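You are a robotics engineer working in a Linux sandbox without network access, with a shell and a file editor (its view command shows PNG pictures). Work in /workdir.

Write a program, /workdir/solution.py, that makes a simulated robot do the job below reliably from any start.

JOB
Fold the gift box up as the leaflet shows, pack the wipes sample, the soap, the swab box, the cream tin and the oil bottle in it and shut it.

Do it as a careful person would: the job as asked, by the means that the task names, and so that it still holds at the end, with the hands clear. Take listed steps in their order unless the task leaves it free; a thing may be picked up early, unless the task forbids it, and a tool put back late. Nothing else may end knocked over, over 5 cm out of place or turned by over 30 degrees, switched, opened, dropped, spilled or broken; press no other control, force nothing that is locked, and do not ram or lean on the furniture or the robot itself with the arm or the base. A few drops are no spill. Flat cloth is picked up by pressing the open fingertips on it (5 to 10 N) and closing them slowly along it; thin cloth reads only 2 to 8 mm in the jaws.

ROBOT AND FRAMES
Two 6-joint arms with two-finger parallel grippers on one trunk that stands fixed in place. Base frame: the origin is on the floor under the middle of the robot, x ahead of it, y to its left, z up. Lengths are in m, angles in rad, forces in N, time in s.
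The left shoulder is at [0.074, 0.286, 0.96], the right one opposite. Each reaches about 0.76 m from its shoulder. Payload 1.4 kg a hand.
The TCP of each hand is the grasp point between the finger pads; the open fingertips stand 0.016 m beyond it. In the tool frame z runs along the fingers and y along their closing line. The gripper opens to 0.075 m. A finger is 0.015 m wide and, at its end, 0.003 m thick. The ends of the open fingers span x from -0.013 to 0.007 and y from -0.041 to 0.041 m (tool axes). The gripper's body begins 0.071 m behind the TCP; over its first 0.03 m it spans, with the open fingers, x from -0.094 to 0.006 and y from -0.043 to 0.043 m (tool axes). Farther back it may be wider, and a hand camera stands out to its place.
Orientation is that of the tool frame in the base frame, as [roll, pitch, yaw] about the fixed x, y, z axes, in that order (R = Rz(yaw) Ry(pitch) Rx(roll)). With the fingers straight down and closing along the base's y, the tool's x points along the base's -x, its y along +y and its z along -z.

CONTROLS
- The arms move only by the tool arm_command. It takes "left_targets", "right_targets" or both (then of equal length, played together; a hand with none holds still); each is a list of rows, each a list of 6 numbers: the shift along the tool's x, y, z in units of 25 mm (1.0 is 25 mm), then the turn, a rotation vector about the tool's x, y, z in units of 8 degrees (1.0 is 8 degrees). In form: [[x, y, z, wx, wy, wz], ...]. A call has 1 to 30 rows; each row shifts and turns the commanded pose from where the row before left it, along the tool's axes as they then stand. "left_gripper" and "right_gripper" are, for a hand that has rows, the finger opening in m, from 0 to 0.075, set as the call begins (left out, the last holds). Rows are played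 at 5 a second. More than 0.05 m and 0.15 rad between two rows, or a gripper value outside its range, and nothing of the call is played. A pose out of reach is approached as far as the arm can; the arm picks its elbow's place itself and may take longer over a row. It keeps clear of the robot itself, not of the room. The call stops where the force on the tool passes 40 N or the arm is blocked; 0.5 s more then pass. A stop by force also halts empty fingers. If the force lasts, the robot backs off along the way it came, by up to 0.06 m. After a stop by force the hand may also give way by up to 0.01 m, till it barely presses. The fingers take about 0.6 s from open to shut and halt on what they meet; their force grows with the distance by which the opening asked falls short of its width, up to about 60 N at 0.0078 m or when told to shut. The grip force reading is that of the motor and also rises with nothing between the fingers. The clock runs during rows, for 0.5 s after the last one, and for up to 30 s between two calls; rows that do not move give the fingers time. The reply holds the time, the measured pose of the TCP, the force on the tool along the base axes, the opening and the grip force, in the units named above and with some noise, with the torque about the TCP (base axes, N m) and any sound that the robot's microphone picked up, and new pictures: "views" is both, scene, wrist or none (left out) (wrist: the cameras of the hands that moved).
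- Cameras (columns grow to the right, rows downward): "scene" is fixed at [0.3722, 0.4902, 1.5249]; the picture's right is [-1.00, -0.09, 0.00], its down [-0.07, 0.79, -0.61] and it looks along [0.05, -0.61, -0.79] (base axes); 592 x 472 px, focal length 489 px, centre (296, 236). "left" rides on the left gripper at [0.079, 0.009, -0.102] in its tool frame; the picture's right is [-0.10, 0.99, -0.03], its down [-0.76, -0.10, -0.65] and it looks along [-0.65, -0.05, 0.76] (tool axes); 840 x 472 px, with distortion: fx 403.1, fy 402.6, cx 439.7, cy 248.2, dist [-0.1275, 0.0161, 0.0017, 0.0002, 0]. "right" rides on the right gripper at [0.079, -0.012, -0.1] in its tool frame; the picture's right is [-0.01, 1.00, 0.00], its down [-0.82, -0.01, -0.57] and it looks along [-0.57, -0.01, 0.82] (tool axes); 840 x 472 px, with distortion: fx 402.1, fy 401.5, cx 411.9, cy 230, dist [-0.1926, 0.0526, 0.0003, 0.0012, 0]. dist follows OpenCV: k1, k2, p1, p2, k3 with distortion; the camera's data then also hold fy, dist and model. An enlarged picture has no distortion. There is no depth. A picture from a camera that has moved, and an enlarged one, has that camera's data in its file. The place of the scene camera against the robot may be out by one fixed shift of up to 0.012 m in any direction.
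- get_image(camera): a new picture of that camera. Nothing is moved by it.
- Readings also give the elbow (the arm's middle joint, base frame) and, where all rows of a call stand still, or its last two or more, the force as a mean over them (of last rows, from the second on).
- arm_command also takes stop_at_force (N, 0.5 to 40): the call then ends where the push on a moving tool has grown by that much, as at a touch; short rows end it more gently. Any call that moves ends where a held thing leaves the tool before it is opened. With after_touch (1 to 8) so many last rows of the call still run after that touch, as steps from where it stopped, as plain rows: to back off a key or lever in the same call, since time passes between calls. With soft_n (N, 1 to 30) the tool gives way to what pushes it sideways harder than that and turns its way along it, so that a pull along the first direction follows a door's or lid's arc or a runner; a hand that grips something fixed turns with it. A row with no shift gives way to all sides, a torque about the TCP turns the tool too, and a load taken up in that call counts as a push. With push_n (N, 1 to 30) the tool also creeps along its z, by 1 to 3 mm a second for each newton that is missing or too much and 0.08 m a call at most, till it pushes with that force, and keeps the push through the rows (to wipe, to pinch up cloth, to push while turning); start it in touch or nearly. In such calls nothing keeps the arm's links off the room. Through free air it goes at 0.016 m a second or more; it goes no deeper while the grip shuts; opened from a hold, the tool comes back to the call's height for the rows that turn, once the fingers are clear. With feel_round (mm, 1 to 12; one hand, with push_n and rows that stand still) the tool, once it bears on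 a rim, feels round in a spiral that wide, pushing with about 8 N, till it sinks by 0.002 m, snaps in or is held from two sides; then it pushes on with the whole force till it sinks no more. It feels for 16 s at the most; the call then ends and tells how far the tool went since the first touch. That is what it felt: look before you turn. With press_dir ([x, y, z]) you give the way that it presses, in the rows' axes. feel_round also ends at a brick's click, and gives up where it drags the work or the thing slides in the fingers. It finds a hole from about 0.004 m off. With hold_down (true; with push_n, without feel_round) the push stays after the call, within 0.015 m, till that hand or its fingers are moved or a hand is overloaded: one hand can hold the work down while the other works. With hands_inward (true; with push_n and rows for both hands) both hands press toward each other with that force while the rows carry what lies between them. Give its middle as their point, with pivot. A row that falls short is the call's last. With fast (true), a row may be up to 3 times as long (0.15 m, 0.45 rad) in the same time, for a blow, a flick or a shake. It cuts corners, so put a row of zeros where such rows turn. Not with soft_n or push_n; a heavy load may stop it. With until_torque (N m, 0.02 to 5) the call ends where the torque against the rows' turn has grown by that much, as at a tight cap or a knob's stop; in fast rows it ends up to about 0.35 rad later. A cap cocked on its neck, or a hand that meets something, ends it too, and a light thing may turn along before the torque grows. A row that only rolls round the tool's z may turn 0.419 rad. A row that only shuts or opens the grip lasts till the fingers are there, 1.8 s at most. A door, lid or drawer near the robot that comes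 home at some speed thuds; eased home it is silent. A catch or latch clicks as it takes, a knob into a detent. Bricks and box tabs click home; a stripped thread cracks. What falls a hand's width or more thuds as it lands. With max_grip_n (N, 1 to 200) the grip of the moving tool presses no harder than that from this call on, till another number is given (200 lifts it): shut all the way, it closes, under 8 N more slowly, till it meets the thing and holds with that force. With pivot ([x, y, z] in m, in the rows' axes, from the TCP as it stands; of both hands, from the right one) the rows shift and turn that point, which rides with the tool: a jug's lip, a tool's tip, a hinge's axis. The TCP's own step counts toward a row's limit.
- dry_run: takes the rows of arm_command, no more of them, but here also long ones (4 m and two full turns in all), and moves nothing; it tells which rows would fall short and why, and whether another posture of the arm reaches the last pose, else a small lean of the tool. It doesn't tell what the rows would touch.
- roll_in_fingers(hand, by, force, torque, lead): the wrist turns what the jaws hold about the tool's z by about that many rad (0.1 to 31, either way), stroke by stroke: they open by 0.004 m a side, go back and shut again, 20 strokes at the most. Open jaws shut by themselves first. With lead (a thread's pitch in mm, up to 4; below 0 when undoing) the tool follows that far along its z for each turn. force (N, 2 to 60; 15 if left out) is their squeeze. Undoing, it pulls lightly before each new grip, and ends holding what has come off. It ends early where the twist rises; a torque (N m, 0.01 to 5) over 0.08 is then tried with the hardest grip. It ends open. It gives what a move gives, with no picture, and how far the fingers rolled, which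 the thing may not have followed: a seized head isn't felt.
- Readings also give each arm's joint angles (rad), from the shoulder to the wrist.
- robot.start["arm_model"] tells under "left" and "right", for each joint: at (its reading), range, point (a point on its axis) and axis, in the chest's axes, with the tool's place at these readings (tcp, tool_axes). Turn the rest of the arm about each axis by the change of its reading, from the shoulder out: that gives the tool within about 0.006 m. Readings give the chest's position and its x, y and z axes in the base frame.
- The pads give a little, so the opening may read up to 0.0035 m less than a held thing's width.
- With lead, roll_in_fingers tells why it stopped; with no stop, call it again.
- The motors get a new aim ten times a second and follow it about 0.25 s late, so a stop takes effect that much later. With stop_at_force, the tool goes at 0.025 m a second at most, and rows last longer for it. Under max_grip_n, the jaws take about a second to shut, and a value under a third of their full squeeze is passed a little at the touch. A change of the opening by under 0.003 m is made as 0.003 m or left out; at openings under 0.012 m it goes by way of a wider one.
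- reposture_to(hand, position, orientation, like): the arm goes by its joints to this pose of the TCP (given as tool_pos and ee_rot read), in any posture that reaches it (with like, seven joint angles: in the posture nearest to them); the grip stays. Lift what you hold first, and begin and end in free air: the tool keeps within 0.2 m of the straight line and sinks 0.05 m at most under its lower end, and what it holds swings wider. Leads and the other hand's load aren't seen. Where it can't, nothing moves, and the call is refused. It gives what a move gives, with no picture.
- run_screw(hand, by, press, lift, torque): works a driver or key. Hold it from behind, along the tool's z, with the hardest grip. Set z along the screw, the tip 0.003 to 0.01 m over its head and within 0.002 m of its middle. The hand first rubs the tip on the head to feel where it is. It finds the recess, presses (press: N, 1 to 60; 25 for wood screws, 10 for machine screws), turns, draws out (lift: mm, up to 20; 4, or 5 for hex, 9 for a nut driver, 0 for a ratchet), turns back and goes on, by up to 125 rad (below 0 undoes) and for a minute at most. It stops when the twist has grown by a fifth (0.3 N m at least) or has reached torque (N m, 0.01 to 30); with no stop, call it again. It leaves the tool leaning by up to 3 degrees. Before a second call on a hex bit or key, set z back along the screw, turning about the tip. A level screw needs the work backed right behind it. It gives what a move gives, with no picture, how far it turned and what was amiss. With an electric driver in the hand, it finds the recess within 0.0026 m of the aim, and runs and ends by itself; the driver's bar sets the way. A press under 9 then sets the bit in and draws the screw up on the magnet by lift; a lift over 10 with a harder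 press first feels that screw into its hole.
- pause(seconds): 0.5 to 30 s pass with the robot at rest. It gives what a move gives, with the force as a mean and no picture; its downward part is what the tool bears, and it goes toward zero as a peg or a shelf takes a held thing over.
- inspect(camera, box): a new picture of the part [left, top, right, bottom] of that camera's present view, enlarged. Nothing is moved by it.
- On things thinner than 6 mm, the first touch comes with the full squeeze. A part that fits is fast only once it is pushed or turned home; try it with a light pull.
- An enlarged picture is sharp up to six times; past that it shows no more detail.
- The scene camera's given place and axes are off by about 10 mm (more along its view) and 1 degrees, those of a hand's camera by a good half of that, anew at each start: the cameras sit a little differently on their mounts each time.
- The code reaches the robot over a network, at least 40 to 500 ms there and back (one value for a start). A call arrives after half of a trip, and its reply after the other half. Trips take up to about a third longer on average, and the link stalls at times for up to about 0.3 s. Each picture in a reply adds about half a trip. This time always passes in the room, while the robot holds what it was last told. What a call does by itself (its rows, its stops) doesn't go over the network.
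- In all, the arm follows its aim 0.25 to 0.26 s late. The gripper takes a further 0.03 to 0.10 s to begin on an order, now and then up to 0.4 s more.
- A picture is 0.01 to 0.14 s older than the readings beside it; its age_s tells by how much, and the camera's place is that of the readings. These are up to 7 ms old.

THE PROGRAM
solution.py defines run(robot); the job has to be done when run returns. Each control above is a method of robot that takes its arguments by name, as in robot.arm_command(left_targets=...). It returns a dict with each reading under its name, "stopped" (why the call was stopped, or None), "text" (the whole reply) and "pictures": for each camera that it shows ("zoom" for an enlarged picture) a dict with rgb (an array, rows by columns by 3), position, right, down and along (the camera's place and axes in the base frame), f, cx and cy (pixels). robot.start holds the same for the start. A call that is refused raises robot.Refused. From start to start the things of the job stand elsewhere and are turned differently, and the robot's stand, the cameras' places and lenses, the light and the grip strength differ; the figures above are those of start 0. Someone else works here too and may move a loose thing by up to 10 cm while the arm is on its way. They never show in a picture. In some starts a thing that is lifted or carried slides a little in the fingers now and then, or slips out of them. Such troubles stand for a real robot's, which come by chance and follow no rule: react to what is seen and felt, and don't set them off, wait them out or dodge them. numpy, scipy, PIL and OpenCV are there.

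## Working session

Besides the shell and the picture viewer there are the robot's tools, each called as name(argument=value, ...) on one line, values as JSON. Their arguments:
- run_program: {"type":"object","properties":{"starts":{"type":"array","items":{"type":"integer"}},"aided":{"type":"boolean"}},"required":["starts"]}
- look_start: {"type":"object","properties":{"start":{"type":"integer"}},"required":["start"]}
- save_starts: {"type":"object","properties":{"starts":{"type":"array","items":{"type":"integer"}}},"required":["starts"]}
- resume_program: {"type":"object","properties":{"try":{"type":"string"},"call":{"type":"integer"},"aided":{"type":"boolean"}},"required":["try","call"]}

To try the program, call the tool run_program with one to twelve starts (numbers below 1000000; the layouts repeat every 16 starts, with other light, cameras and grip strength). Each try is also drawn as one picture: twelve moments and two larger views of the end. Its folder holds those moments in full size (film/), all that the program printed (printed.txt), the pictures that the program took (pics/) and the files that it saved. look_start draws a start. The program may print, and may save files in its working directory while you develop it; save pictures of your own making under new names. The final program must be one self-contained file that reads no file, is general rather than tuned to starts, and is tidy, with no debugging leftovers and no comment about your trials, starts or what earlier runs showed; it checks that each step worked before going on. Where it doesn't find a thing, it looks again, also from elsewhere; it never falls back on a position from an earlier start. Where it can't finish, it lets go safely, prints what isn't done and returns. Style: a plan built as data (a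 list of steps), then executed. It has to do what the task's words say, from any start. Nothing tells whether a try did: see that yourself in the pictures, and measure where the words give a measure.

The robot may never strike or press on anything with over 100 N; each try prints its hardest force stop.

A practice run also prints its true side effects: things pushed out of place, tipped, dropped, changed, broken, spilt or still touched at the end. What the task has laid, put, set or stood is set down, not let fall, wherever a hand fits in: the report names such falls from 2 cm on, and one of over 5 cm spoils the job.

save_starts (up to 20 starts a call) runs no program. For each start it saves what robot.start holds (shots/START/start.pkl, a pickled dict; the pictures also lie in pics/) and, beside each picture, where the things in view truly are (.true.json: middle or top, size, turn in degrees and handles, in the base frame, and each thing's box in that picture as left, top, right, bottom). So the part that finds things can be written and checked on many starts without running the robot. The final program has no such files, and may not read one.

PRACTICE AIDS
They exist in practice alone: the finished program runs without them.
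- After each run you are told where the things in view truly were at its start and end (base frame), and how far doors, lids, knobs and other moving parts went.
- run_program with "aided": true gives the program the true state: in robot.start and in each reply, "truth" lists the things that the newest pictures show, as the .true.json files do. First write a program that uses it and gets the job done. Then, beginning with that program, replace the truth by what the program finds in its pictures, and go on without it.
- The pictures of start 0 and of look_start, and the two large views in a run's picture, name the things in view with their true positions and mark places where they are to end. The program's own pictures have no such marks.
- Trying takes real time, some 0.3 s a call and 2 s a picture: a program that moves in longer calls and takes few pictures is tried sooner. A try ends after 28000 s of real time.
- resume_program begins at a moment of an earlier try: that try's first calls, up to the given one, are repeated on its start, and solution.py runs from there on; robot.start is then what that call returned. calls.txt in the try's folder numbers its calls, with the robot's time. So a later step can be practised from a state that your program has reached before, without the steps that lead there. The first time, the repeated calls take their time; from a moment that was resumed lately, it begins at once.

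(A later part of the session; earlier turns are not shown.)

```bash
cd /workdir && grep "^T\|FAILED\|^S end" runs/084*/out.txt | sed 's/runs.084_start//; s/.out.txt//' | cut -c1-130 | head -70; python dev/benddepth.py '084*'
```

```text
105:T   trouble: a move ended early (stopped in row 4 (right hand): the held thing left the tool; the commanded pose is now the me
105:S 802-818 soap pack [338,100,-6]  FAILED
105:S end [] clock 2289.5 real 2503 cpu 246 MB 303
42:T   trouble: a pose is out of reach
42:S 90-106 rs bend [323,79,-49]  FAILED
42:S end [] clock 1879.5 real 2155 cpu 221 MB 299
43:T   trouble: a pose is out of reach
43:S 90-132 rs bend [329,144,16]  FAILED
43:S end [] clock 2168.5 real 2394 cpu 245 MB 304
49:T   trouble: the box has been moved
49:S 933-944 lid shut [411,125,-172]  FAILED
49:S end [] clock 2455.0 real 2650 cpu 266 MB 302
51:T   trouble: the fingers do not hold what they should
51:S 326-341 lbe turn [343,147,-77]  FAILED
51:T   trouble: the fingers do not hold what they should
51:S 470-485 fw push [373,150,-131]  FAILED
51:T   trouble: the oil bottle is not where it was
51:S 898-915 oil bottle pack [358,41,-32]  FAILED
51:S end [] clock 2295.7 real 2533 cpu 252 MB 302
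61:S end [] clock 2290.5 real 2563 cpu 276 MB 300
64:S end [] clock 2036.9 real 2269 cpu 220 MB 296
68:T   trouble: a move ended early (stopped in row 16 (left hand): the held thing left the tool; the commanded pose is now the mea
68:S 333-351 rfe turn [360,202,51]  FAILED
68:T   trouble: the wipes sample is not where it was
68:S 351-423 rfe turn [359,204,50]  FAILED
68:T   trouble: the wipes sample cannot be got at
68:S 854-860 wipes sample pack [331,265,-170]  FAILED
68:T   trouble: the wipes sample cannot be got at
68:S 860-866 wipes sample pack [331,268,-171]  FAILED
68:T   trouble: the wipes sample cannot be got at
68:S 866-872 wipes sample pack [333,268,-170]  FAILED
68:T   trouble: the wipes sample cannot be got at
68:S 872-878 wipes sample pack [334,266,-170]  FAILED
68:T   trouble: the wipes sample cannot be got at
68:S 878-884 wipes sample pack [332,266,-170]  FAILED
68:T   trouble: the wipes sample cannot be got at
68:S 884-890 wipes sample pack [332,269,-170]  FAILED
68:T   trouble: the wipes sample cannot be got at
68:S 890-896 wipes sample pack [332,268,-170]  FAILED
68:T   trouble: the wipes sample cannot be got at
68:S 896-902 wipes sample pack [331,266,-171]  FAILED
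68:T lost the step does not work
68:S end ['wipes sample'] clock 1983.0 real 2267 cpu 249 MB 300
084_start105 r -2.1/-0.4 n-0.5 fw49,wt3 -> 41,53,1
084_start42 l -1.3/0.2 n0.3 fw46,wt5 -> 38,55,1
084_start43 l -1.4/0.1 n2.7 fw50,wt2 -> 42,51,1
084_start49 l -0.1/1.5 n1.4 fw50,wt2 -> 45,50,1
084_start51 l -0.3/1.3 n-0.1 fw48,wt3 -> 43,51,2
084_start61 l -0.5/1.1 n0.6 fw44,wt7 -> 46,48,1
084_start64 r 2.3/3.8 n-0.6 fw48,wt3 -> 37,59,1
084_start68 l -0.3/1.2 n2.3 fw48,wt3 -> 48,45,1
```

```bash
cd /workdir && ls && ls runs | tail -20 && wc -l src/*.py
```

```text
dev
old
pics
runs
shots
solution.py
src
start0
082_start45
082_start46
082_start47
082_start73
083_start34
083_start37
083_start39
083_start40
083_start44
083_start48
083_start52
083_start89
084_start105
084_start42
084_start43
084_start49
084_start51
084_start61
084_start64
084_start68
   120 src/a_geom.py
   197 src/b_arm.py
   123 src/c_box.py
   167 src/d_view.py
   204 src/e_room.py
   197 src/ef_track.py
    70 src/eg_gifts.py
   399 src/f_ops.py
   178 src/g_job.py
   214 src/gg_watch.py
   323 src/h_plan.py
   154 src/i_steps.py
  2346 total
```

```bash
cd /workdir && cat src/h_plan.py
```

```text
# ---------------------------------------------------------------- finding a way

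@dataclass
class Ways:
    """The ways to do a knack: moves from `work` and, if there are any, one of the `holds` by the other hand.

    The knack moves the panel `moved` with all that hangs on it. The panels in `rests` need the table under them;
    the others that hang on `lifts` need room above.
    """
    work: list
    holds: list = ()
    moved: str = None
    rests: tuple = ()
    lifts: str = None
    turns: str = 'whh'

    def woven(self, work, hold):
        """The moves of both hands in one list; the first `turns` go to the work, the hold or both."""
        work, hold = iter(work), iter(hold)
        first = [replace(next(work), together=next(hold)) if who == 'b' else next(work if who == 'w' else hold) for who in self.turns]
        return [*first, *work, *hold]


def variants(knack, *choices):
    """The knack with each mix of the choices; the last choice changes most slowly."""
    return [knack(*choice[::-1]) for choice in product(*choices[::-1])]


def sampled(moves):
    """Keys that stand for the moves, and the hand's hull at each."""
    keys, hulls, opening = [], [], 75
    for move in filter(lambda move: not move.unless, moves):
        opening = np.mean(move.holds) if move.holds else opening if move.opening is None else move.opening
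        for key in move.keys:
            hull = carry(key.pose, hand_points(opening))
            if not keys or key is move.keys[-1] and np.any(key.force) or norm(hull - hulls[-1]).max() > (
                    12 if key is move.keys[-1] else 50):
                keys.append(key)
                hulls.append(hull)
    return keys, np.array(hulls)


def hull_of(moves):
    return sampled(moves)[1].reshape(-1, 3)


HAND_BLOCKS = np.array([[[0, -44, 150], [43, 50, 63]], [[0, 55, 124], [18, 46, 17]], [[0, -32, 74], [30, 38, 13]]])


def clears_box(moves, points):
    """Whether the body of the hand stays off the table and off these points of the box."""
    keys, hulls = sampled(moves)
    local = carry(inv(np.array([key.pose for key in keys])), points)
    touched = (np.abs(local[:, :, None] - HAND_BLOCKS[:, 0]) < HAND_BLOCKS[:, 1] + 5).all(-1).any()
    return not touched and hulls[:, hand_points(0)[:, 2] > 60, 2].min() > 8


def clears_walls(moves):
    """Whether the fingers stay within the walls of the box."""
    points = hull_of(moves)
    return (np.abs(points[points[:, 2] < 54, :2] - [0, 3]) < [116, 61]).all()


def cheapest_ways(usable, turning, toll):
    """Costs of sliding the box from the first place of a grid to each, and the node before each on the way.

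    `usable` tells for each grip at which places it works, and `turning` whether it can turn the box;
    the nodes of an added last layer are the box let go.
    """
    nodes = np.arange(usable.size + toll.size).reshape(-1, *toll.shape)
    gripped, free = nodes[:-1][usable], np.broadcast_to(nodes[-1], usable.shape)[usable]
    links = [(free, gripped, np.where(turning, 300., 500.)[gripped // toll.size]), (gripped, free, np.ones(len(free)))]
    for step in product((-1, 0, 1), repeat=3):
        both = usable & np.roll(usable, step, (1, 2, 3)) & (turning | (step[2] == 0))[:, None, None, None]
        links.append((np.roll(nodes[:-1], step, (1, 2, 3))[both], nodes[:-1][both],
                      np.broadcast_to(toll, both.shape)[both] + 20 * norm(step)))
    starts, ends, costs = (np.concatenate(column) for column in zip(*links))
    graph = csr_matrix((costs, (starts, ends)), (nodes.size, nodes.size))
    totals, before = dijkstra(graph, indices=usable.size, return_predecessors=True)
    return totals[usable.size:], before


class Planner(Watcher):
    """Picks the way to do a knack, and first shifts the box or the gifts where there is no room for any."""

    def __init__(self, robot):
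        super().__init__(robot)
        self.pinned, self.least_leeway, self.cramped = set(), 0, False

    def fixed_relief(self):
        return Relief(self.table, np.maximum(self.fixed, self.gift_heights(self.pinned & self.gifts.keys())))

    def margins(self, moves, frames, relief):
        """For the moves made in each of the frames: the leeway, roughly in degrees, and the arm's balls."""
        hand, (keys, hulls) = moves[0].hand, sampled(moves)
        joints = self.arms[hand].joints(frames[:, None] @ np.array([key.pose for key in keys]))
        pressed = np.reshape([key.pose[:3, 3] for key in keys if key.force[2] < -5], (-1, 3))
        footing = self.support[cells_of(carry(frames, pressed))].min(1, initial=999)
        margin, balls = np.minimum(joint_room(joints).min(1), footing / 3) - 3, np.zeros(joints.shape[:2] + (len(BALL_RADII), 3))
        live = margin > 0
        if live.any():
            turns = np.swapaxes(frames[live, :3, :3], 1, 2)
            aims = strained(hand, joints[live], [key.force for key in keys] @ turns, [key.moment for key in keys] @ turns)
            balls[live] = arm_balls(hand, joints[live])
            margin[live] = np.min([
                margin[live], joint_room(aims).min(1), trunk_room(balls[live]).min(1) / 2 - 5,
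                trunk_room(arm_balls(hand, aims)).min(1) / 2 - 5,
                relief.gap(carry(frames[live], hulls.reshape(-1, 3))).min(1) / 2 - 2,
                relief.gap(balls[live][:, :, OF_FOREARM]).min((1, 2)) / 2 - 25], 0)
        return margin, balls

    def berth(self, frames, points):
        """How far the points, in each of the frames, stay from the small things that are no part of the job."""
        return distance_to((self.fixed > 0) & (distance_to(self.fixed > 160) > 70))[cells_of(carry(frames, points))].min(1)

    def best_ways(self, ways, frames, relief):
        """For each frame, the greatest leeway, and the first moves that have it or have enough."""
        still = box_points(self.angles, [name for name in PANELS if not hangs_on(name, ways.moved)])
        holds = [(hold, *self.margins(hold, frames, relief)) for hold in ways.holds if clears_box(hold, still)]
        found = [(np.full(len(frames), -1.), None)]
        for moves in filter(lambda moves: clears_box(moves, still), ways.work):
            margin, balls = self.margins(moves, frames, relief)
            if not ways.holds:
                found.append((margin, moves))
            for hold, its_margin, its_balls in holds:
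                both = np.minimum(margin, its_margin)
                live = both > 0
                if hold[0].hand != moves[0].hand and live.any():
                    for key in range(its_balls.shape[1]):
                        both[live] = np.minimum(both[live], arms_apart(balls[live], its_balls[live, key:key + 1]).min(1))
                        live = both > 0
                    found.append((both, ways.woven(moves, hold)))
        margins = np.array([margin for margin, _ in found])
        feet = [(0, 0), PANELS[ways.moved or 'floor'].hinge, *(corner * .7 for name in ways.rests for corner in PANELS[name].outline)]
        footing = self.support[cells_of(carry(frames, np.pad(feet, ((0, 0), (0, 1)))))].min(1)
        lifted = [name for name in PANELS if hangs_on(name, ways.lifts) and not any(hangs_on(name, rest) for rest in ways.rests)]
        headroom = carry(frames, box_points(self.angles, lifted))[..., 0].min(1) - 190 if lifted else footing
        berth = self.berth(frames, box_points(self.angles)[::2]) + (15 if self.cramped else -36)
        leeway = np.min([margins.max(0), footing / 2, headroom / 2, berth / 3], 0)
        return leeway, [found[i][1] for i in np.minimum(margins, 7).argmax(0)]

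    def drag_needed(self, ways):
        """How far the flat blank would have to be dragged for one of the ways."""
        spots = grid_round(self.place, 240, 30).reshape(-1, 2)
        leeway, _ = self.best_ways(ways, self.on_table(np.c_[spots, np.full(len(spots), self.place[2])]), self.fixed_relief())
        return norm(spots - self.place[:2])[leeway > 2].min(initial=600)

    def grips(self):
        """Knacks that take hold of the box and slide it along a way."""
        walls = [name for name in ('left side', 'right side') if self.angles[name] > 52]
        grips = [partial(slide_box, self.angles, *choice) for choice in product(walls, HANDS, SPINS, (0, -20, 20))]
        spots = () if self.angles['front wall'] > 80 else (-30, 50, 150) if self.angles['front wall'] < 10 else (50, 150)
        return grips + [partial(drag_blank, *choice) for choice in product(HANDS, spots, ALL_SPINS)]

    def slide_for(self, leeway, relief):
        """Moves that slide the box to or toward a place where there is leeway, and its poses on the way."""
        steps = [np.fft.fftfreq(count, 1 / count) * step for count, step in ((27, 20), (41, 20), (36, 10))]
        places = self.place + np.stack(np.meshgrid(*steps, indexing='ij'), -1)
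        free = (np.abs(places[..., :2] - [370, 140]) < [170, 310]).all(-1) | (norm(places - self.place) < 30)
        frames, points = self.on_table(places), box_points(self.angles)
        few, to_gifts = points[::4], distance_to(self.gift_heights(self.loose_gifts()) > 0)

        def room_at(some):
            placed, footing = carry(some, few), self.support[cells_of(carry(some, [points.mean(0), [0, 0, 0]]))]
            return np.min([relief.gap(placed).min(1) - 15, np.where(placed[..., 2] > 792, placed[..., 0] - 195, 99).min(1), footing.min(1) - 50], 0)

        room, toll = in_batches(room_at, frames[free]), np.zeros(free.shape)
        toll[free] = 120 * in_batches(lambda some: to_gifts[cells_of(carry(some, few))].min(1) < 15, frames[free]) - 5 * np.minimum(room, 0)
        free[free] = room >= min(0, room[0] - 3)
        grips = [grip for grip in self.grips() if clears_box(grip([at()]), points)]
        usable = np.zeros((len(grips), *free.shape), bool)
        for i, grip in enumerate(grips):
            usable[i][free] = in_batches(lambda some: self.margins(grip([at()]), some, relief)[0], frames[free]) > 2
        costs, before = cheapest_ways(usable, np.array([grip.func is slide_box for grip in grips]), toll)
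        frames, order = frames.reshape(-1, 4, 4), np.argsort(costs)[1:np.isfinite(costs).sum()]
        node, best = None, np.inf
        for first in range(0, len(order), 250):
            some = order[first:first + 250]
            if costs[some[0]] > best:
                break
            margin = leeway(frames[some])
            rating = np.where(margin > 1.5, costs[some] + 50 * np.maximum(7 - margin, 0), np.inf)
            if rating.min() < best:
                node, best = usable.size + some[rating.argmin()], rating.min()
        if node is None:
            raise NoRoom('there is no room for it')
        path = [node]
        while before[path[0]] != usable.size:
            path.insert(0, before[path[0]])
        leg = np.array(path[:np.argmax(np.array(path) >= usable.size)])
        way = frames[leg % free.size]
        return grips[leg[0] // free.size](list(inv(self.box) @ way)), way

    def grasps(self, name, relief=None):
        """The hand, spin, tilt and step of each way to take a gift, the best first."""
        gift, relief, frame = GIFTS[name], relief or self.relief(but=name), self.on_table(self.gifts[name])
        grasps = product(HANDS, range(0, 360, 30 if gift.round else 180), range(-44, 45, 11), [0] if gift.round else (0, -15, 15))
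        rated = [(self.margins(take(gift, *grasp), frame[None], relief)[0][0], grasp) for grasp in grasps]
        return [grasp for margin, grasp in sorted(rated, key=lambda way: np.abs(way[1][2:]).sum() / 4 - min(way[0], 8)) if margin > 0]

    def gifts_near(self, points):
        return [name for name in self.loose_gifts()
                if name not in self.pinned and GIFTS[name].gap(carry(inv(self.on_table(self.gifts[name])), points)).min() < 9]

    def carry_gift(self, name, grasp, moves, frame, place):
        """Takes a gift after a last look at it, and sets it down at its new place by these moves."""
        gift, hand = GIFTS[name], grasp[0]
        self.perform(take(gift, *grasp)[:1], self.on_table(self.gifts[name]))
        self.confirm(name, hand)
        source = self.gifts[name]
        try:
            self.perform(take(gift, *grasp)[1:], self.on_table(source))
            self.perform(moves, frame)
        except Mishap:
            if abs(self.driver.opening(hand) - gift.size[1] + 3) < 7:
                self.perform(put(gift, *grasp), self.on_table(source))
            raise
        self.gifts[name] = place

    def put_aside(self, name, keep_off, outward=1):
        """Moves a gift away from these points; one that cannot be moved counts as fixed for the rest of the step."""
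        gift, relief = GIFTS[name], self.relief(but=name)
        places = self.chance.uniform([200, -600, -180], [620, 780, 180], (16000, 3))
        places = places[((self.support > 45) & (distance_to(marked(keep_off)) > 60) & (distance_to(self.fixed > 0) > 50))[cells_of(places)]]
        frames = self.on_table(places)
        clear = relief.gap(carry(frames, np.r_[along_edges(gift.outline, 20, 1)[0], [[0, 0, 0]]])).min(1)
        merit = (outward * np.minimum(norm(places[:, :2] - [370, 120]), 500) - .5 * norm(places[:, :2] - self.gifts[name][:2])
                 + 4 * np.minimum(clear, 30) + 3 * np.minimum(self.berth(frames, gift.points), 80))
        for grasp in self.grasps(name):
            good = (self.margins(put(gift, *grasp[:3]), frames, relief)[0] > 5) & (clear > 12)
            if good.any():
                place = places[good][merit[good].argmax()]
                return self.carry_gift(name, grasp, put(gift, *grasp[:3]), self.on_table(place), place)
        self.pinned.add(name)

    def make_room(self, moves, way):
        """Puts aside the gifts that these moves or the box on its way would meet, and tells whether there were any."""
        swept = np.r_[carry(self.box, hull_of(moves)), carry(way, box_points(self.angles)).reshape(-1, 3)]
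        near = self.gifts_near(swept)
        for name in sorted(near, key=lambda name: -len(self.grasps(name))):
            self.put_aside(name, swept[swept[:, 2] < self.table + 60])
        return bool(near)

    def shift_box(self, leeway, relief):
        moves, way = self.slide_for(leeway, relief)
        pinned = len(self.pinned)
        self.make_room(moves, way)
        if len(self.pinned) == pinned:
            self.work_on_box(moves)
            self.move_box(place_of(way[-1]))

    def prepare(self, make_ways):
        """The moves of a way that works, once all has been shifted for it."""
        for _ in range(15):
            ways, relief = make_ways(self.angles), self.fixed_relief()
            (margin,), (moves,) = self.best_ways(ways, self.box[None], relief)
            if margin <= self.least_leeway:
                self.shift_box(lambda frames: self.best_ways(ways, frames, relief)[0] - self.least_leeway, relief)
            elif not self.make_room(moves, self.box):
                return moves
            self.look()
        raise Mishap('the box does not come to a good place')

    def uncover(self, name):
        """The ways to take a gift, once the box or the other gifts no longer keep the hands from it."""
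        for _ in range(4):
            grasps, relief = self.grasps(name), self.fixed_relief()
            if grasps:
                return grasps
            for grasp in self.grasps(name, relief)[:1]:
                hull = carry(self.on_table(self.gifts[name]), hull_of(take(GIFTS[name], *grasp)))
                near = set(self.gifts_near(hull)) - {name}
                for other in near:
                    self.put_aside(other, hull)
                if not near:
                    gaps = distance_to(marked(hull))
                    self.shift_box(lambda frames: gaps[cells_of(carry(frames, box_points(self.angles)))].min(1) / 2 - 12, relief)
                    self.look()
        raise Mishap(f'the {name} cannot be got at')

    def work_on_box(self, moves, leaves=()):
        """Makes the moves, unless a look on arrival shows that the box has been moved."""
        self.make_way(moves, self.box)
        self.do(moves[0], self.box)
        self.confirm_box(moves[0].hand)
        try:
            for move in moves[1:]:
                self.do(move, self.box)
        finally:
            self.expected = dict(leaves)

    def pack(self, name):
        x, y, yaw = GIFTS[name].slot
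        slot = at(x, y, 2 * HALF_BOARD) @ rz(yaw)
        pairs = []

        def ways(_):
            firsts = {(grasp[0], grasp[2]): grasp for grasp in reversed(self.uncover(name))}
            pairs[:] = [(grasp, put(GIFTS[name], hand, spin, tilt, frame=slot)) for (hand, tilt), grasp in firsts.items() for spin in SPINS]
            return Ways([moves for _, moves in pairs if clears_walls(moves)])

        if name not in self.gifts:
            self.search(name, self.place)
        if self.in_box(name):
            return
        try:
            moves = self.prepare(ways)
        except NoRoom:
            self.put_aside(name, carry(self.box, box_points(self.angles)), outward=-1)
            moves = self.prepare(ways)
        self.carry_gift(name, next(grasp for grasp, its in pairs if its is moves), moves, self.box, place_of(self.box @ slot))

    def attempt(self, step):
        self.pinned, self.driver.clicks = set(), 0
        try:
            step.do(self)
            self.least_leeway, self.cramped, self.missed = 0, False, {}
        except Mishap as mishap:
            print(f'  trouble: {mishap}')
            self.least_leeway = 4 * isinstance(mishap, OutOfReach)
            self.cramped |= isinstance(mishap, NoRoom)
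            self.let_go()
        self.persist(self.look)
```

```bash
cd /workdir && cat src/g_job.py src/gg_watch.py
```

```text
# ---------------------------------------------------------------- the worker

PARKED = {'left': np.array([60., 5, 5, 80, 0, 0]), 'right': np.array([-60., 5, 5, 80, 0, 0])}
LADEN_HAND = np.r_[hand_points(75), [[0, -38, 0], [0, 0, 0], [0, 38, 0]]]


class Worker:
    """Knows where things are, and moves the arms among them."""

    def __init__(self, robot):
        self.driver = Driver(robot)
        self.arms = {hand: Arm(hand) for hand in HANDS}
        self.trims = {hand: np.zeros(3) for hand in HANDS}
        self.chance = np.random.default_rng(0)
        self.table = 740.
        self.place = None
        self.angles = dict(FLAT)
        self.expected = {}
        self.gifts = {}
        self.fixed = empty_map()
        self.support = empty_map()

    @property
    def box(self):
        return self.on_table(self.place)

    def on_table(self, places):
        return at(places[..., 0], places[..., 1], self.table) @ rz(places[..., 2])

    def gift_points(self, name):
        return carry(self.on_table(self.gifts[name]), GIFTS[name].points)

    def in_box(self, name):
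        return name in self.gifts and (np.abs(carry(inv(self.box), self.gift_points(name))[:, :2]) < [118, 66]).all()

    def loose_gifts(self):
        return [name for name in self.gifts if not self.in_box(name)]

    def move_box(self, place):
        """Notes a new place for the box and what is in it."""
        for name in list(filter(self.in_box, self.gifts)):
            self.gifts[name] = place_of(self.on_table(place) @ inv(self.box) @ self.on_table(self.gifts[name]))
        self.place = place

    def gift_heights(self, names):
        heights = empty_map()
        for name in names:
            stamp(heights, self.gift_points(name)[:len(GIFTS[name].outline)], GIFTS[name].size[2])
        return heights

    def relief(self, but=None):
        heights = np.maximum(self.fixed, self.gift_heights(self.gifts.keys() - {but}))
        if self.place is not None:
            points = carry(self.box, np.r_[box_points(self.angles), box_points({**self.angles, **self.expected})])
            raised = empty_map()
            np.maximum.at(raised, cells_of(points), points[:, 2] - self.table - 2 * HALF_BOARD)
            heights = np.maximum(heights, cv2.morphologyEx(raised, cv2.MORPH_CLOSE, np.ones((5, 5))))
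        return Relief(self.table, heights)

    def room_for(self, hand, joints, other_joints, relief):
        """The least gap between the arm and the room, the trunk or the other arm."""
        arm, balls = self.arms[hand], arm_balls(hand, joints)
        hull = carry(arm.mount() @ hand_pose(hand, joints + arm.errors[:6]), LADEN_HAND)
        return np.min([relief.gap(hull).min(-1) - 8, hull[..., 2].min(-1) - self.table,
                       relief.gap(balls[..., OF_FOREARM, :]).min(-1) - 45, trunk_room(balls) - 5,
                       arms_apart(balls, arm_balls(OTHER[hand], other_joints)) - 15], 0)

    def route(self, hand, goal):
        """Joint angles along a free way to the goal."""
        start, other, relief = self.driver.joints(hand), self.driver.joints(OTHER[hand]), self.relief()
        ends, shares = np.array([start, goal]), np.linspace(0, 1, 13)[1:, None]
        end_room, end_tips = self.room_for(hand, ends, other, relief), hand_pose(hand, ends)[:, :3, 3]
        via, found = ends.mean(0), []
        for count, spread in ((1, 0), (60, 12), (200, 30), (100, 8)):
            vias = via + self.chance.normal(0, spread, (count, 1, 6))
            vias = vias[(joint_room(vias[:, 0]) > 2) | (count == 1)]
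            ways = np.concatenate([start + (vias - start) * shares, vias + (goal - vias) * shares], 1)
            from_ends = norm(hand_pose(hand, ways)[..., None, :3, 3] - end_tips)
            wanted = np.minimum((end_room - 3 + from_ends / 4).min(-1), 30)
            lack = np.maximum(wanted - self.room_for(hand, ways, other, relief), 0).sum(1)
            found += zip(20 * lack + norm(np.diff(ways, axis=1)).sum(1), lack, vias[:, 0], ways)
            _, least, via, way = min(found, key=lambda entry: entry[0])
            if least == 0:
                break
        return way

    def rows_along(self, hand, way):
        """Rows that follow the joint angles in strides as long as allowed."""
        way = np.r_[[self.driver.joints(hand)], way]
        fine = np.array([np.interp(np.linspace(0, 1, 241), np.linspace(0, 1, len(way)), joint) for joint in way.T]).T
        poses = hand_pose(hand, fine)
        steps = to_vector(inv(poses[:-1]) @ poses[1:])
        effort = np.r_[0, np.maximum(norm(steps[:, :3]) / 36, norm(steps[:, 3:]) / 7).cumsum()]
        marks = np.linspace(0, effort[-1], int(effort[-1]) + 2)[1:-1]
        return self.driver.rows_through(hand, [*poses[np.searchsorted(effort, marks)], poses[-1]], 46, 8.5)

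    def travel(self, hand, goal, opening=75):
        self.driver.play({hand: self.rows_along(hand, self.route(hand, goal))}, **grip_of(hand, opening))
        self.driver.anchor(hand)
        self.trims[hand] = np.zeros(3)

    def park(self, *hands):
        for hand in hands or HANDS:
            if np.abs(self.driver.joints(hand) - PARKED[hand]).max() > 1:
                self.travel(hand, PARKED[hand])

    def rows_of(self, move, frame):
        keys = [key.placed(at(*self.trims[move.hand]) @ frame) for key in move.keys]
        poses = [self.arms[move.hand].command(key.pose, key.force, key.moment) for key in keys]
        return self.driver.rows_through(move.hand, poses, move.stride, move.swing)

    def tips(self, hand):
        return self.arms[hand].true_pose(self.driver.read(hand))[:3, 3]

    def miss(self, move, frame):
        return (frame @ move.keys[-1].pose)[:3, 3] - self.tips(move.hand)

    def close_in(self, move, frame):
        """Trims the commands till the hand truly stands at the last key."""
        for _ in range(4):
            if norm(self.miss(move, frame)) > 1.5:
                self.trims[move.hand] = np.clip(self.trims[move.hand] + .8 * self.miss(move, frame), -12, 12)
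                self.driver.play({move.hand: self.rows_of(replace(move, keys=move.keys[-1:] * 3), frame)})

    def do(self, move, frame):
        if move.unless and move.unless(self):
            return
        if move.arrive:
            self.travel(move.hand, self.arms[move.hand].joints(frame @ move.keys[0].pose), move.opening)
        else:
            paths = {part.hand: self.rows_of(part, frame) for part in (move, move.together) if part}
            self.driver.play(paths, move.wait, move.loosely, move.snaps, **grip_of(move.hand, move.opening, move.squeeze))
        if move.holds and not move.holds[0] < self.driver.opening(move.hand) < move.holds[1]:
            raise Mishap('the fingers do not hold what they should')
        if move.check and not move.check(self):
            raise Mishap('the card does not give way')
        if move.exactly:
            self.close_in(move, frame)
        if move.locates:
            across = (frame @ move.keys[-1].pose)[:3, 0] * [1, 1, 0]
            self.move_box(self.place - across * (self.miss(move, frame) @ across))

    def make_way(self, moves, frame):
        """Takes the other arm out of the way of the hand that moves first."""
        hand = moves[0].hand
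        poses = frame @ np.array([key.pose for move in moves if move.hand == hand for key in move.keys])
        other = arm_balls(OTHER[hand], self.driver.joints(OTHER[hand]))
        if arms_apart(arm_balls(hand, self.arms[hand].joints(poses)), other).min() < 60 or (
                other[0, 2] < self.table + 190 and all(move.hand == hand for move in moves)):
            self.park(OTHER[hand])

    def perform(self, moves, frame):
        self.make_way(moves, frame)
        for move in moves:
            self.do(move, frame)

    def persist(self, deed):
        """Tries a few times what the job cannot go on without."""
        for _ in range(3):
            try:
                return deed()
            except Mishap as mishap:
                print(f'  trouble: {mishap}')
                self.let_go()
        raise Lost('the trouble does not go away')

    def let_go(self):
        """Takes the load off each hand that is low, opens it a little and draws it out along its fingers."""
        for hand in HANDS:
            pose = self.driver.read(hand)
            if pose[2, 3] < self.table + 120:
                pose = at(z=14 * (self.driver.opening(hand) < .8)) @ pose
                with suppress(Mishap):
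                    self.driver.play({hand: self.driver.rows_through(hand, [pose], 10)})
                joints = np.clip(joints_for(hand, at(z=[0, 0, 10, 30]) @ pose @ at(z=[0, 0, 35, 60])), *(JOINT_RANGE * .99))
                with suppress(Mishap):
                    self.driver.play({hand: self.driver.rows_through(hand, hand_pose(hand, joints), 15)},
                                     **grip_of(hand, self.driver.opening(hand) + 16))
# ---------------------------------------------------------------- looking

class Watcher(Worker):
    """Finds out where things are."""

    def __init__(self, robot):
        super().__init__(robot)
        self.lenses = {hand: View(robot.start['pictures'][hand], hand, self.driver.read(hand)) for hand in HANDS}
        self.views, self.sightings, self.missed = [], [], {}

    def picture(self, hand):
        reply = self.driver.robot.get_image(camera=hand)
        read = read_pose(reply, hand) if hand + '_tool_pos' in reply else self.driver.read(hand)
        other_arm = arm_balls(OTHER[hand], self.driver.joints(OTHER[hand]))
        return self.corrected(View(reply['pictures'][hand], hand, read, self.driver.opening(hand), other_arm))

    def corrected(self, view):
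        view.pose = self.arms[view.hand].true_camera(view.read, view.given)
        return view

    def lookouts(self, hand, middle, heights, count):
        """Poses round a spot that the hand is free to take, and the joint angles for them."""
        low, high = [-400, -400, heights[0], -180, 0, -180], [400, 400, heights[1], 180, 50, 180]
        x, y, z, way, lean, roll = self.chance.uniform(low, high, (count, 6)).T
        poses = at(middle[0] + x, middle[1] + y, self.table + z) @ rz(way) @ ry(lean) @ rz(roll)
        joints = self.arms[hand].joints(poses)
        free = joint_room(joints) > 4
        room = partial(self.room_for, hand, other_joints=self.driver.joints(OTHER[hand]), relief=self.relief())
        free[free] = in_batches(room, joints[free]) > 30
        return poses[free], joints[free]

    def take_watch(self, hand, points, eyes=()):
        """Moves a hand to where its camera sees the points well, from another side than the eyes; gives the camera's place."""
        middle, lens = points.mean(0), self.lenses[hand]
        poses, joints = self.lookouts(hand, middle, (130, 330), 16000)
        if not len(poses):
            raise Mishap('there is no place to look from')
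        cameras = (poses @ inv(lens.read) @ lens.given)[:, :3, 3]
        rays = (cameras - middle) / norm(cameras - middle)[:, None]
        merit = (2 * in_sight(lens, poses, points).mean(1) - norm(cameras - middle) / 600 + np.minimum(rays[:, 2], .88)
                 - np.abs(joints - self.driver.joints(hand)).max(1) / 700)
        for eye in eyes:
            merit -= rays @ (eye - middle) / norm(eye - middle)
        if len(eyes) % 2:
            merit -= 2 * shadowed(eyes[-1], points, arm_balls(hand, joints)).mean(1)
        other_arm = arm_balls(OTHER[hand], self.driver.joints(OTHER[hand]))
        best = max(np.argsort(-merit)[:60], key=lambda i: merit[i] - 2 * np.mean(
            behind_trunk(cameras[i], points) | shadowed(cameras[i], points, other_arm) & len(eyes) % 2))
        self.travel(hand, joints[best])
        return cameras[best]

    def look_round(self, hand, middle):
        """A view of the table round this spot."""
        self.take_watch(hand, np.c_[grid_round(np.array(middle), 150, 60).reshape(-1, 2), np.full(36, self.table)])
        return self.picture(hand)

    def spot_blank(self):
        """Finds the blank by the scene camera or else by looking round, and makes sure of it by a hand camera."""
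        self.place, self.fixed = None, np.where(MAP_XY[..., 0] < 480, 150, TALLEST).astype(np.float32)
        self.park()
        views = [View(reply['pictures']['scene']) for reply in (self.driver.robot.start, self.driver.robot.get_image(camera='scene'))]
        for hand, y in product(HANDS, (None, 250, None, 100, 400)):
            guess, _ = find_blank(views, self.table)
            self.park(OTHER[hand])
            view = self.look_round(hand, (370, y) if y else carry(self.on_table(guess), [[0, 50, 0]])[0, :2])
            views.append(view)
            for veer, place in product((0, -20, 20, -40, 40), (guess, find_blank([view], self.table)[0])):
                found = camera_on_blank(view, inv(self.on_table(place) @ at(y=50) @ rz(veer) @ at(y=-50)) @ view.pose, 90)
                if found:
                    self.place = place_of(view.pose @ inv(found[0]))
                    return
        raise Mishap('the flat box is not to be seen')

    def blank_cells(self):
        return stamp(empty_map(), carry(self.box, np.pad(BLANK, ((0, 0), (0, 1)))), 1)

    def sight_blank(self, hand, count, heights, share):
        """Takes pictures of the blank from postures that differ as much as they can."""
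        self.park(OTHER[hand])
        poses, joints = self.lookouts(hand, carry(self.box, [[0, 50, 0]])[0], heights, 50000)
        shown = in_sight(self.lenses[hand], poses, carry(self.box, along_edges(BLANK, 30, 4)[0])).mean(1)
        merit = np.minimum(shown, share) - norm(poses[:, :2, 3] - self.place[:2]) / 3000
        joints = joints[np.argsort(-merit)[:max(20, len(poses) // 9)]]
        taken = [joints_for(hand, view.read) for view, _, _ in self.sightings if view.hand == hand]
        chosen = []
        for _ in range(min(count, len(joints))):
            apart = norm((joints[:, None] - np.array(taken + chosen or [joints.mean(0)])) * [1, 1, 1, 1.5, 2, .7]).min(1)
            chosen.append(joints[apart.argmax() if taken or chosen else apart.argmin()])
        while chosen:
            self.travel(hand, chosen.pop(np.abs(np.array(chosen) - self.driver.joints(hand)).max(1).argmin()))
            self.note_blank(self.picture(hand))

    def note_blank(self, view):
        self.views.append(view)
        found = camera_on_blank(view, inv(self.box) @ view.pose)
        if found:
            self.sightings.append((view, *found))
            self.place, self.table = calibrate(self.arms, self.sightings, self.place, self.table)

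    def map_table(self):
        self.support, _ = map_room(list(map(self.corrected, self.views)), self.table, self.blank_cells(), [])
        self.gifts, self.fixed = {}, empty_map()
        for name in sorted(GIFTS, key=lambda name: GIFTS[name].tint is None):
            others = [] if GIFTS[name].tint else list(self.gifts.values())
            self.seek(name, self.views, *((np.mean(others, 0), 330) if others else (self.place, 700)), .22)
        self.support, self.fixed = map_room(self.views, self.table, self.blank_cells(), list(map(self.gift_points, self.gifts)))

    def survey(self):
        """Finds the blank, the gifts and all else on the table, and gauges the arms and cameras by the blank."""
        self.spot_blank()
        self.fixed[self.blank_cells() > 0] = 0
        self.views, self.sightings = [], []
        for hand, outward in zip(HANDS, (1, -1)):
            self.sight_blank(hand, 5, (120, 300), .65)
            for x, y in ((330, 260), (480, 330), (370, 420)):
                self.views.append(self.look_round(hand, (x, carry(self.box, [[0, 50, 0]])[0, 1] + outward * y)))
        if min(sum(view.hand == hand for view, _, _ in self.sightings) for hand in HANDS) < 2:
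            raise Mishap('the flat box has not been seen well enough')
        self.map_table()
        for hand in reversed(HANDS):
            self.sight_blank(hand, 5, (45, 130), .45)
        self.map_table()

    def hidden(self, view, points):
        return behind_robot(view, points) | behind_panels(view.pose[:3, 3], points, placed_panels(self.box, self.angles))

    def seek(self, name, views, middle, reach, least=.3):
        """Notes the place of a gift if the views show it near this spot, and tells whether they do."""
        taken = np.maximum(self.fixed, self.gift_heights(self.gifts.keys() - {name})) > 0
        images = [(view, tints(view)) for view in views]
        spot = partial(spot_gift, GIFTS[name], images, self.table, hidden=self.hidden, taken=shrunk(taken, 5) | (self.support < -30))
        rough, _ = spot(grid_round(middle, reach, CELL), range(0, 360, 20))
        place, match = spot(grid_round(rough, 66, 1.5), range(-180, 180, 3))
        if match > least:
            self.gifts[name] = place
        return match > least

    def newly_missed(self, name, place):
        """Notes that a glance has missed a thing; that counts for nothing where a closer search has found it since the last miss."""
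        former, self.missed[name] = self.missed.get(name, np.inf), place
        return norm((place - former)[:2]) > 14

    def confirm(self, name, hand):
        """Checks by the camera of the hand above a gift that it lies there; a shallow view tells little of its distance."""
        former, view = self.gifts[name], self.picture(hand)
        seen = self.seek(name, [view], former, 60, .17)
        x, y, z = np.r_[former[:2], self.table] - view.pose[:3, 3]
        sight, doubt = rz(atan2(y, x))[:3, :3], np.hypot([2 - 4 * np.hypot(x, y) / z, 2, 3], 5)
        shift = (self.gifts[name] - former) @ sight
        shift[2] = 0 if GIFTS[name].round else wrap(2 * shift[2]) / 2
        seen = seen and norm(shift / doubt) < 3.5
        if not seen and self.newly_missed(name, former):
            self.search(name, self.gifts.pop(name))
            raise Mishap(f'the {name} is not where it was')
        self.gifts[name] = former + seen * sight @ (shift * (5 / doubt) ** 2)

    def search(self, name, first):
        """Looks for a lost gift all over the table, beginning at this place."""
        spots = sorted(product((300, 480), range(-350, 700, 200)), key=lambda spot: norm(spot - first[:2]))
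        for middle in [first[:2], first[:2], self.place[:2], *spots]:
            hand = 'left' if middle[1] > 0 else 'right'
            self.park(OTHER[hand])
            view = self.look_round(hand, middle)
            if self.seek(name, [view], np.array(middle), 250):
                self.take_watch(hand, self.gift_points(name))
                if self.seek(name, [view, self.picture(hand)], self.gifts.pop(name), 60, .33):
                    return
        raise Mishap(f'the {name} is not to be found')

    def box_fit(self, views, place, scatter=35):
        likely = [np.r_[place, [angles[name] for name in FLAT]] for angles in ({**self.angles, **self.expected}, self.angles)]
        return BoxFit(views, self.table, likely, self.chance, scatter)

    def track(self, views):
        """Notes where the views show the box. Gives its angles, how well it agrees with the views, and whether that is beyond doubt."""
        found = self.box_fit(views, self.place).best()
        if found[0] < .45:
            found = max(found, self.box_fit(views, self.box_fit(views, self.place, 100).roughly()).best(), key=lambda fit: fit[0])
        agreement, state, sure = found
        if agreement > 0:
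            self.move_box(state[:3])
        return dict(zip(FLAT, state[3:])), agreement, sure

    def confirm_box(self, hand):
        """Checks by the camera of the hand above the box that it lies there, and corrects its place for that hand."""
        fit = self.box_fit([self.picture(hand)], self.place)
        fit.spreads[:3] = 4, 4, .7
        states = np.array([fit.polished(state)[0] for state in (fit.slid(fit.likely[0]), fit.likely[0])])
        state = states[fit.rating(states).argmax()]
        seen = norm((state[:3] - self.place) * [1, 1, 2]) < 14
        if not seen and self.newly_missed('box', self.place):
            raise Mishap('the box has been moved')
        if seen and fit.agreement(state) > .5:
            self.move_box(state[:3])

    def look(self):
        """Finds anew where the box lies, how it is folded and where the gifts near it are."""
        angles = {**self.angles, **self.expected}
        points = np.r_[self.chance.choice(box_points(angles), 35), self.chance.choice(box_points(angles, self.expected or PANELS), 25)]
        views, eyes = [], []
        for turn in range(4):
            for hand in sorted(HANDS, key=lambda hand: self.driver.read(hand)[2, 3]):
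                eyes.append(self.take_watch(hand, carry(self.box, points), eyes))
            views = views[-2:] + [self.picture(hand) for hand in HANDS]
            angles, agreement, sure = self.track(views)
            if agreement > .45 and (sure or turn):
                break
        if agreement < .1:
            raise Lost('the box does not lie on the table as it should')
        self.angles, self.expected = angles, {}
        for name in self.loose_gifts():
            former = self.gifts[name]
            if self.seek(name, views, former, 150, .42) and norm((self.gifts[name] - former)[:2]) < 15:
                self.gifts[name] = former
```

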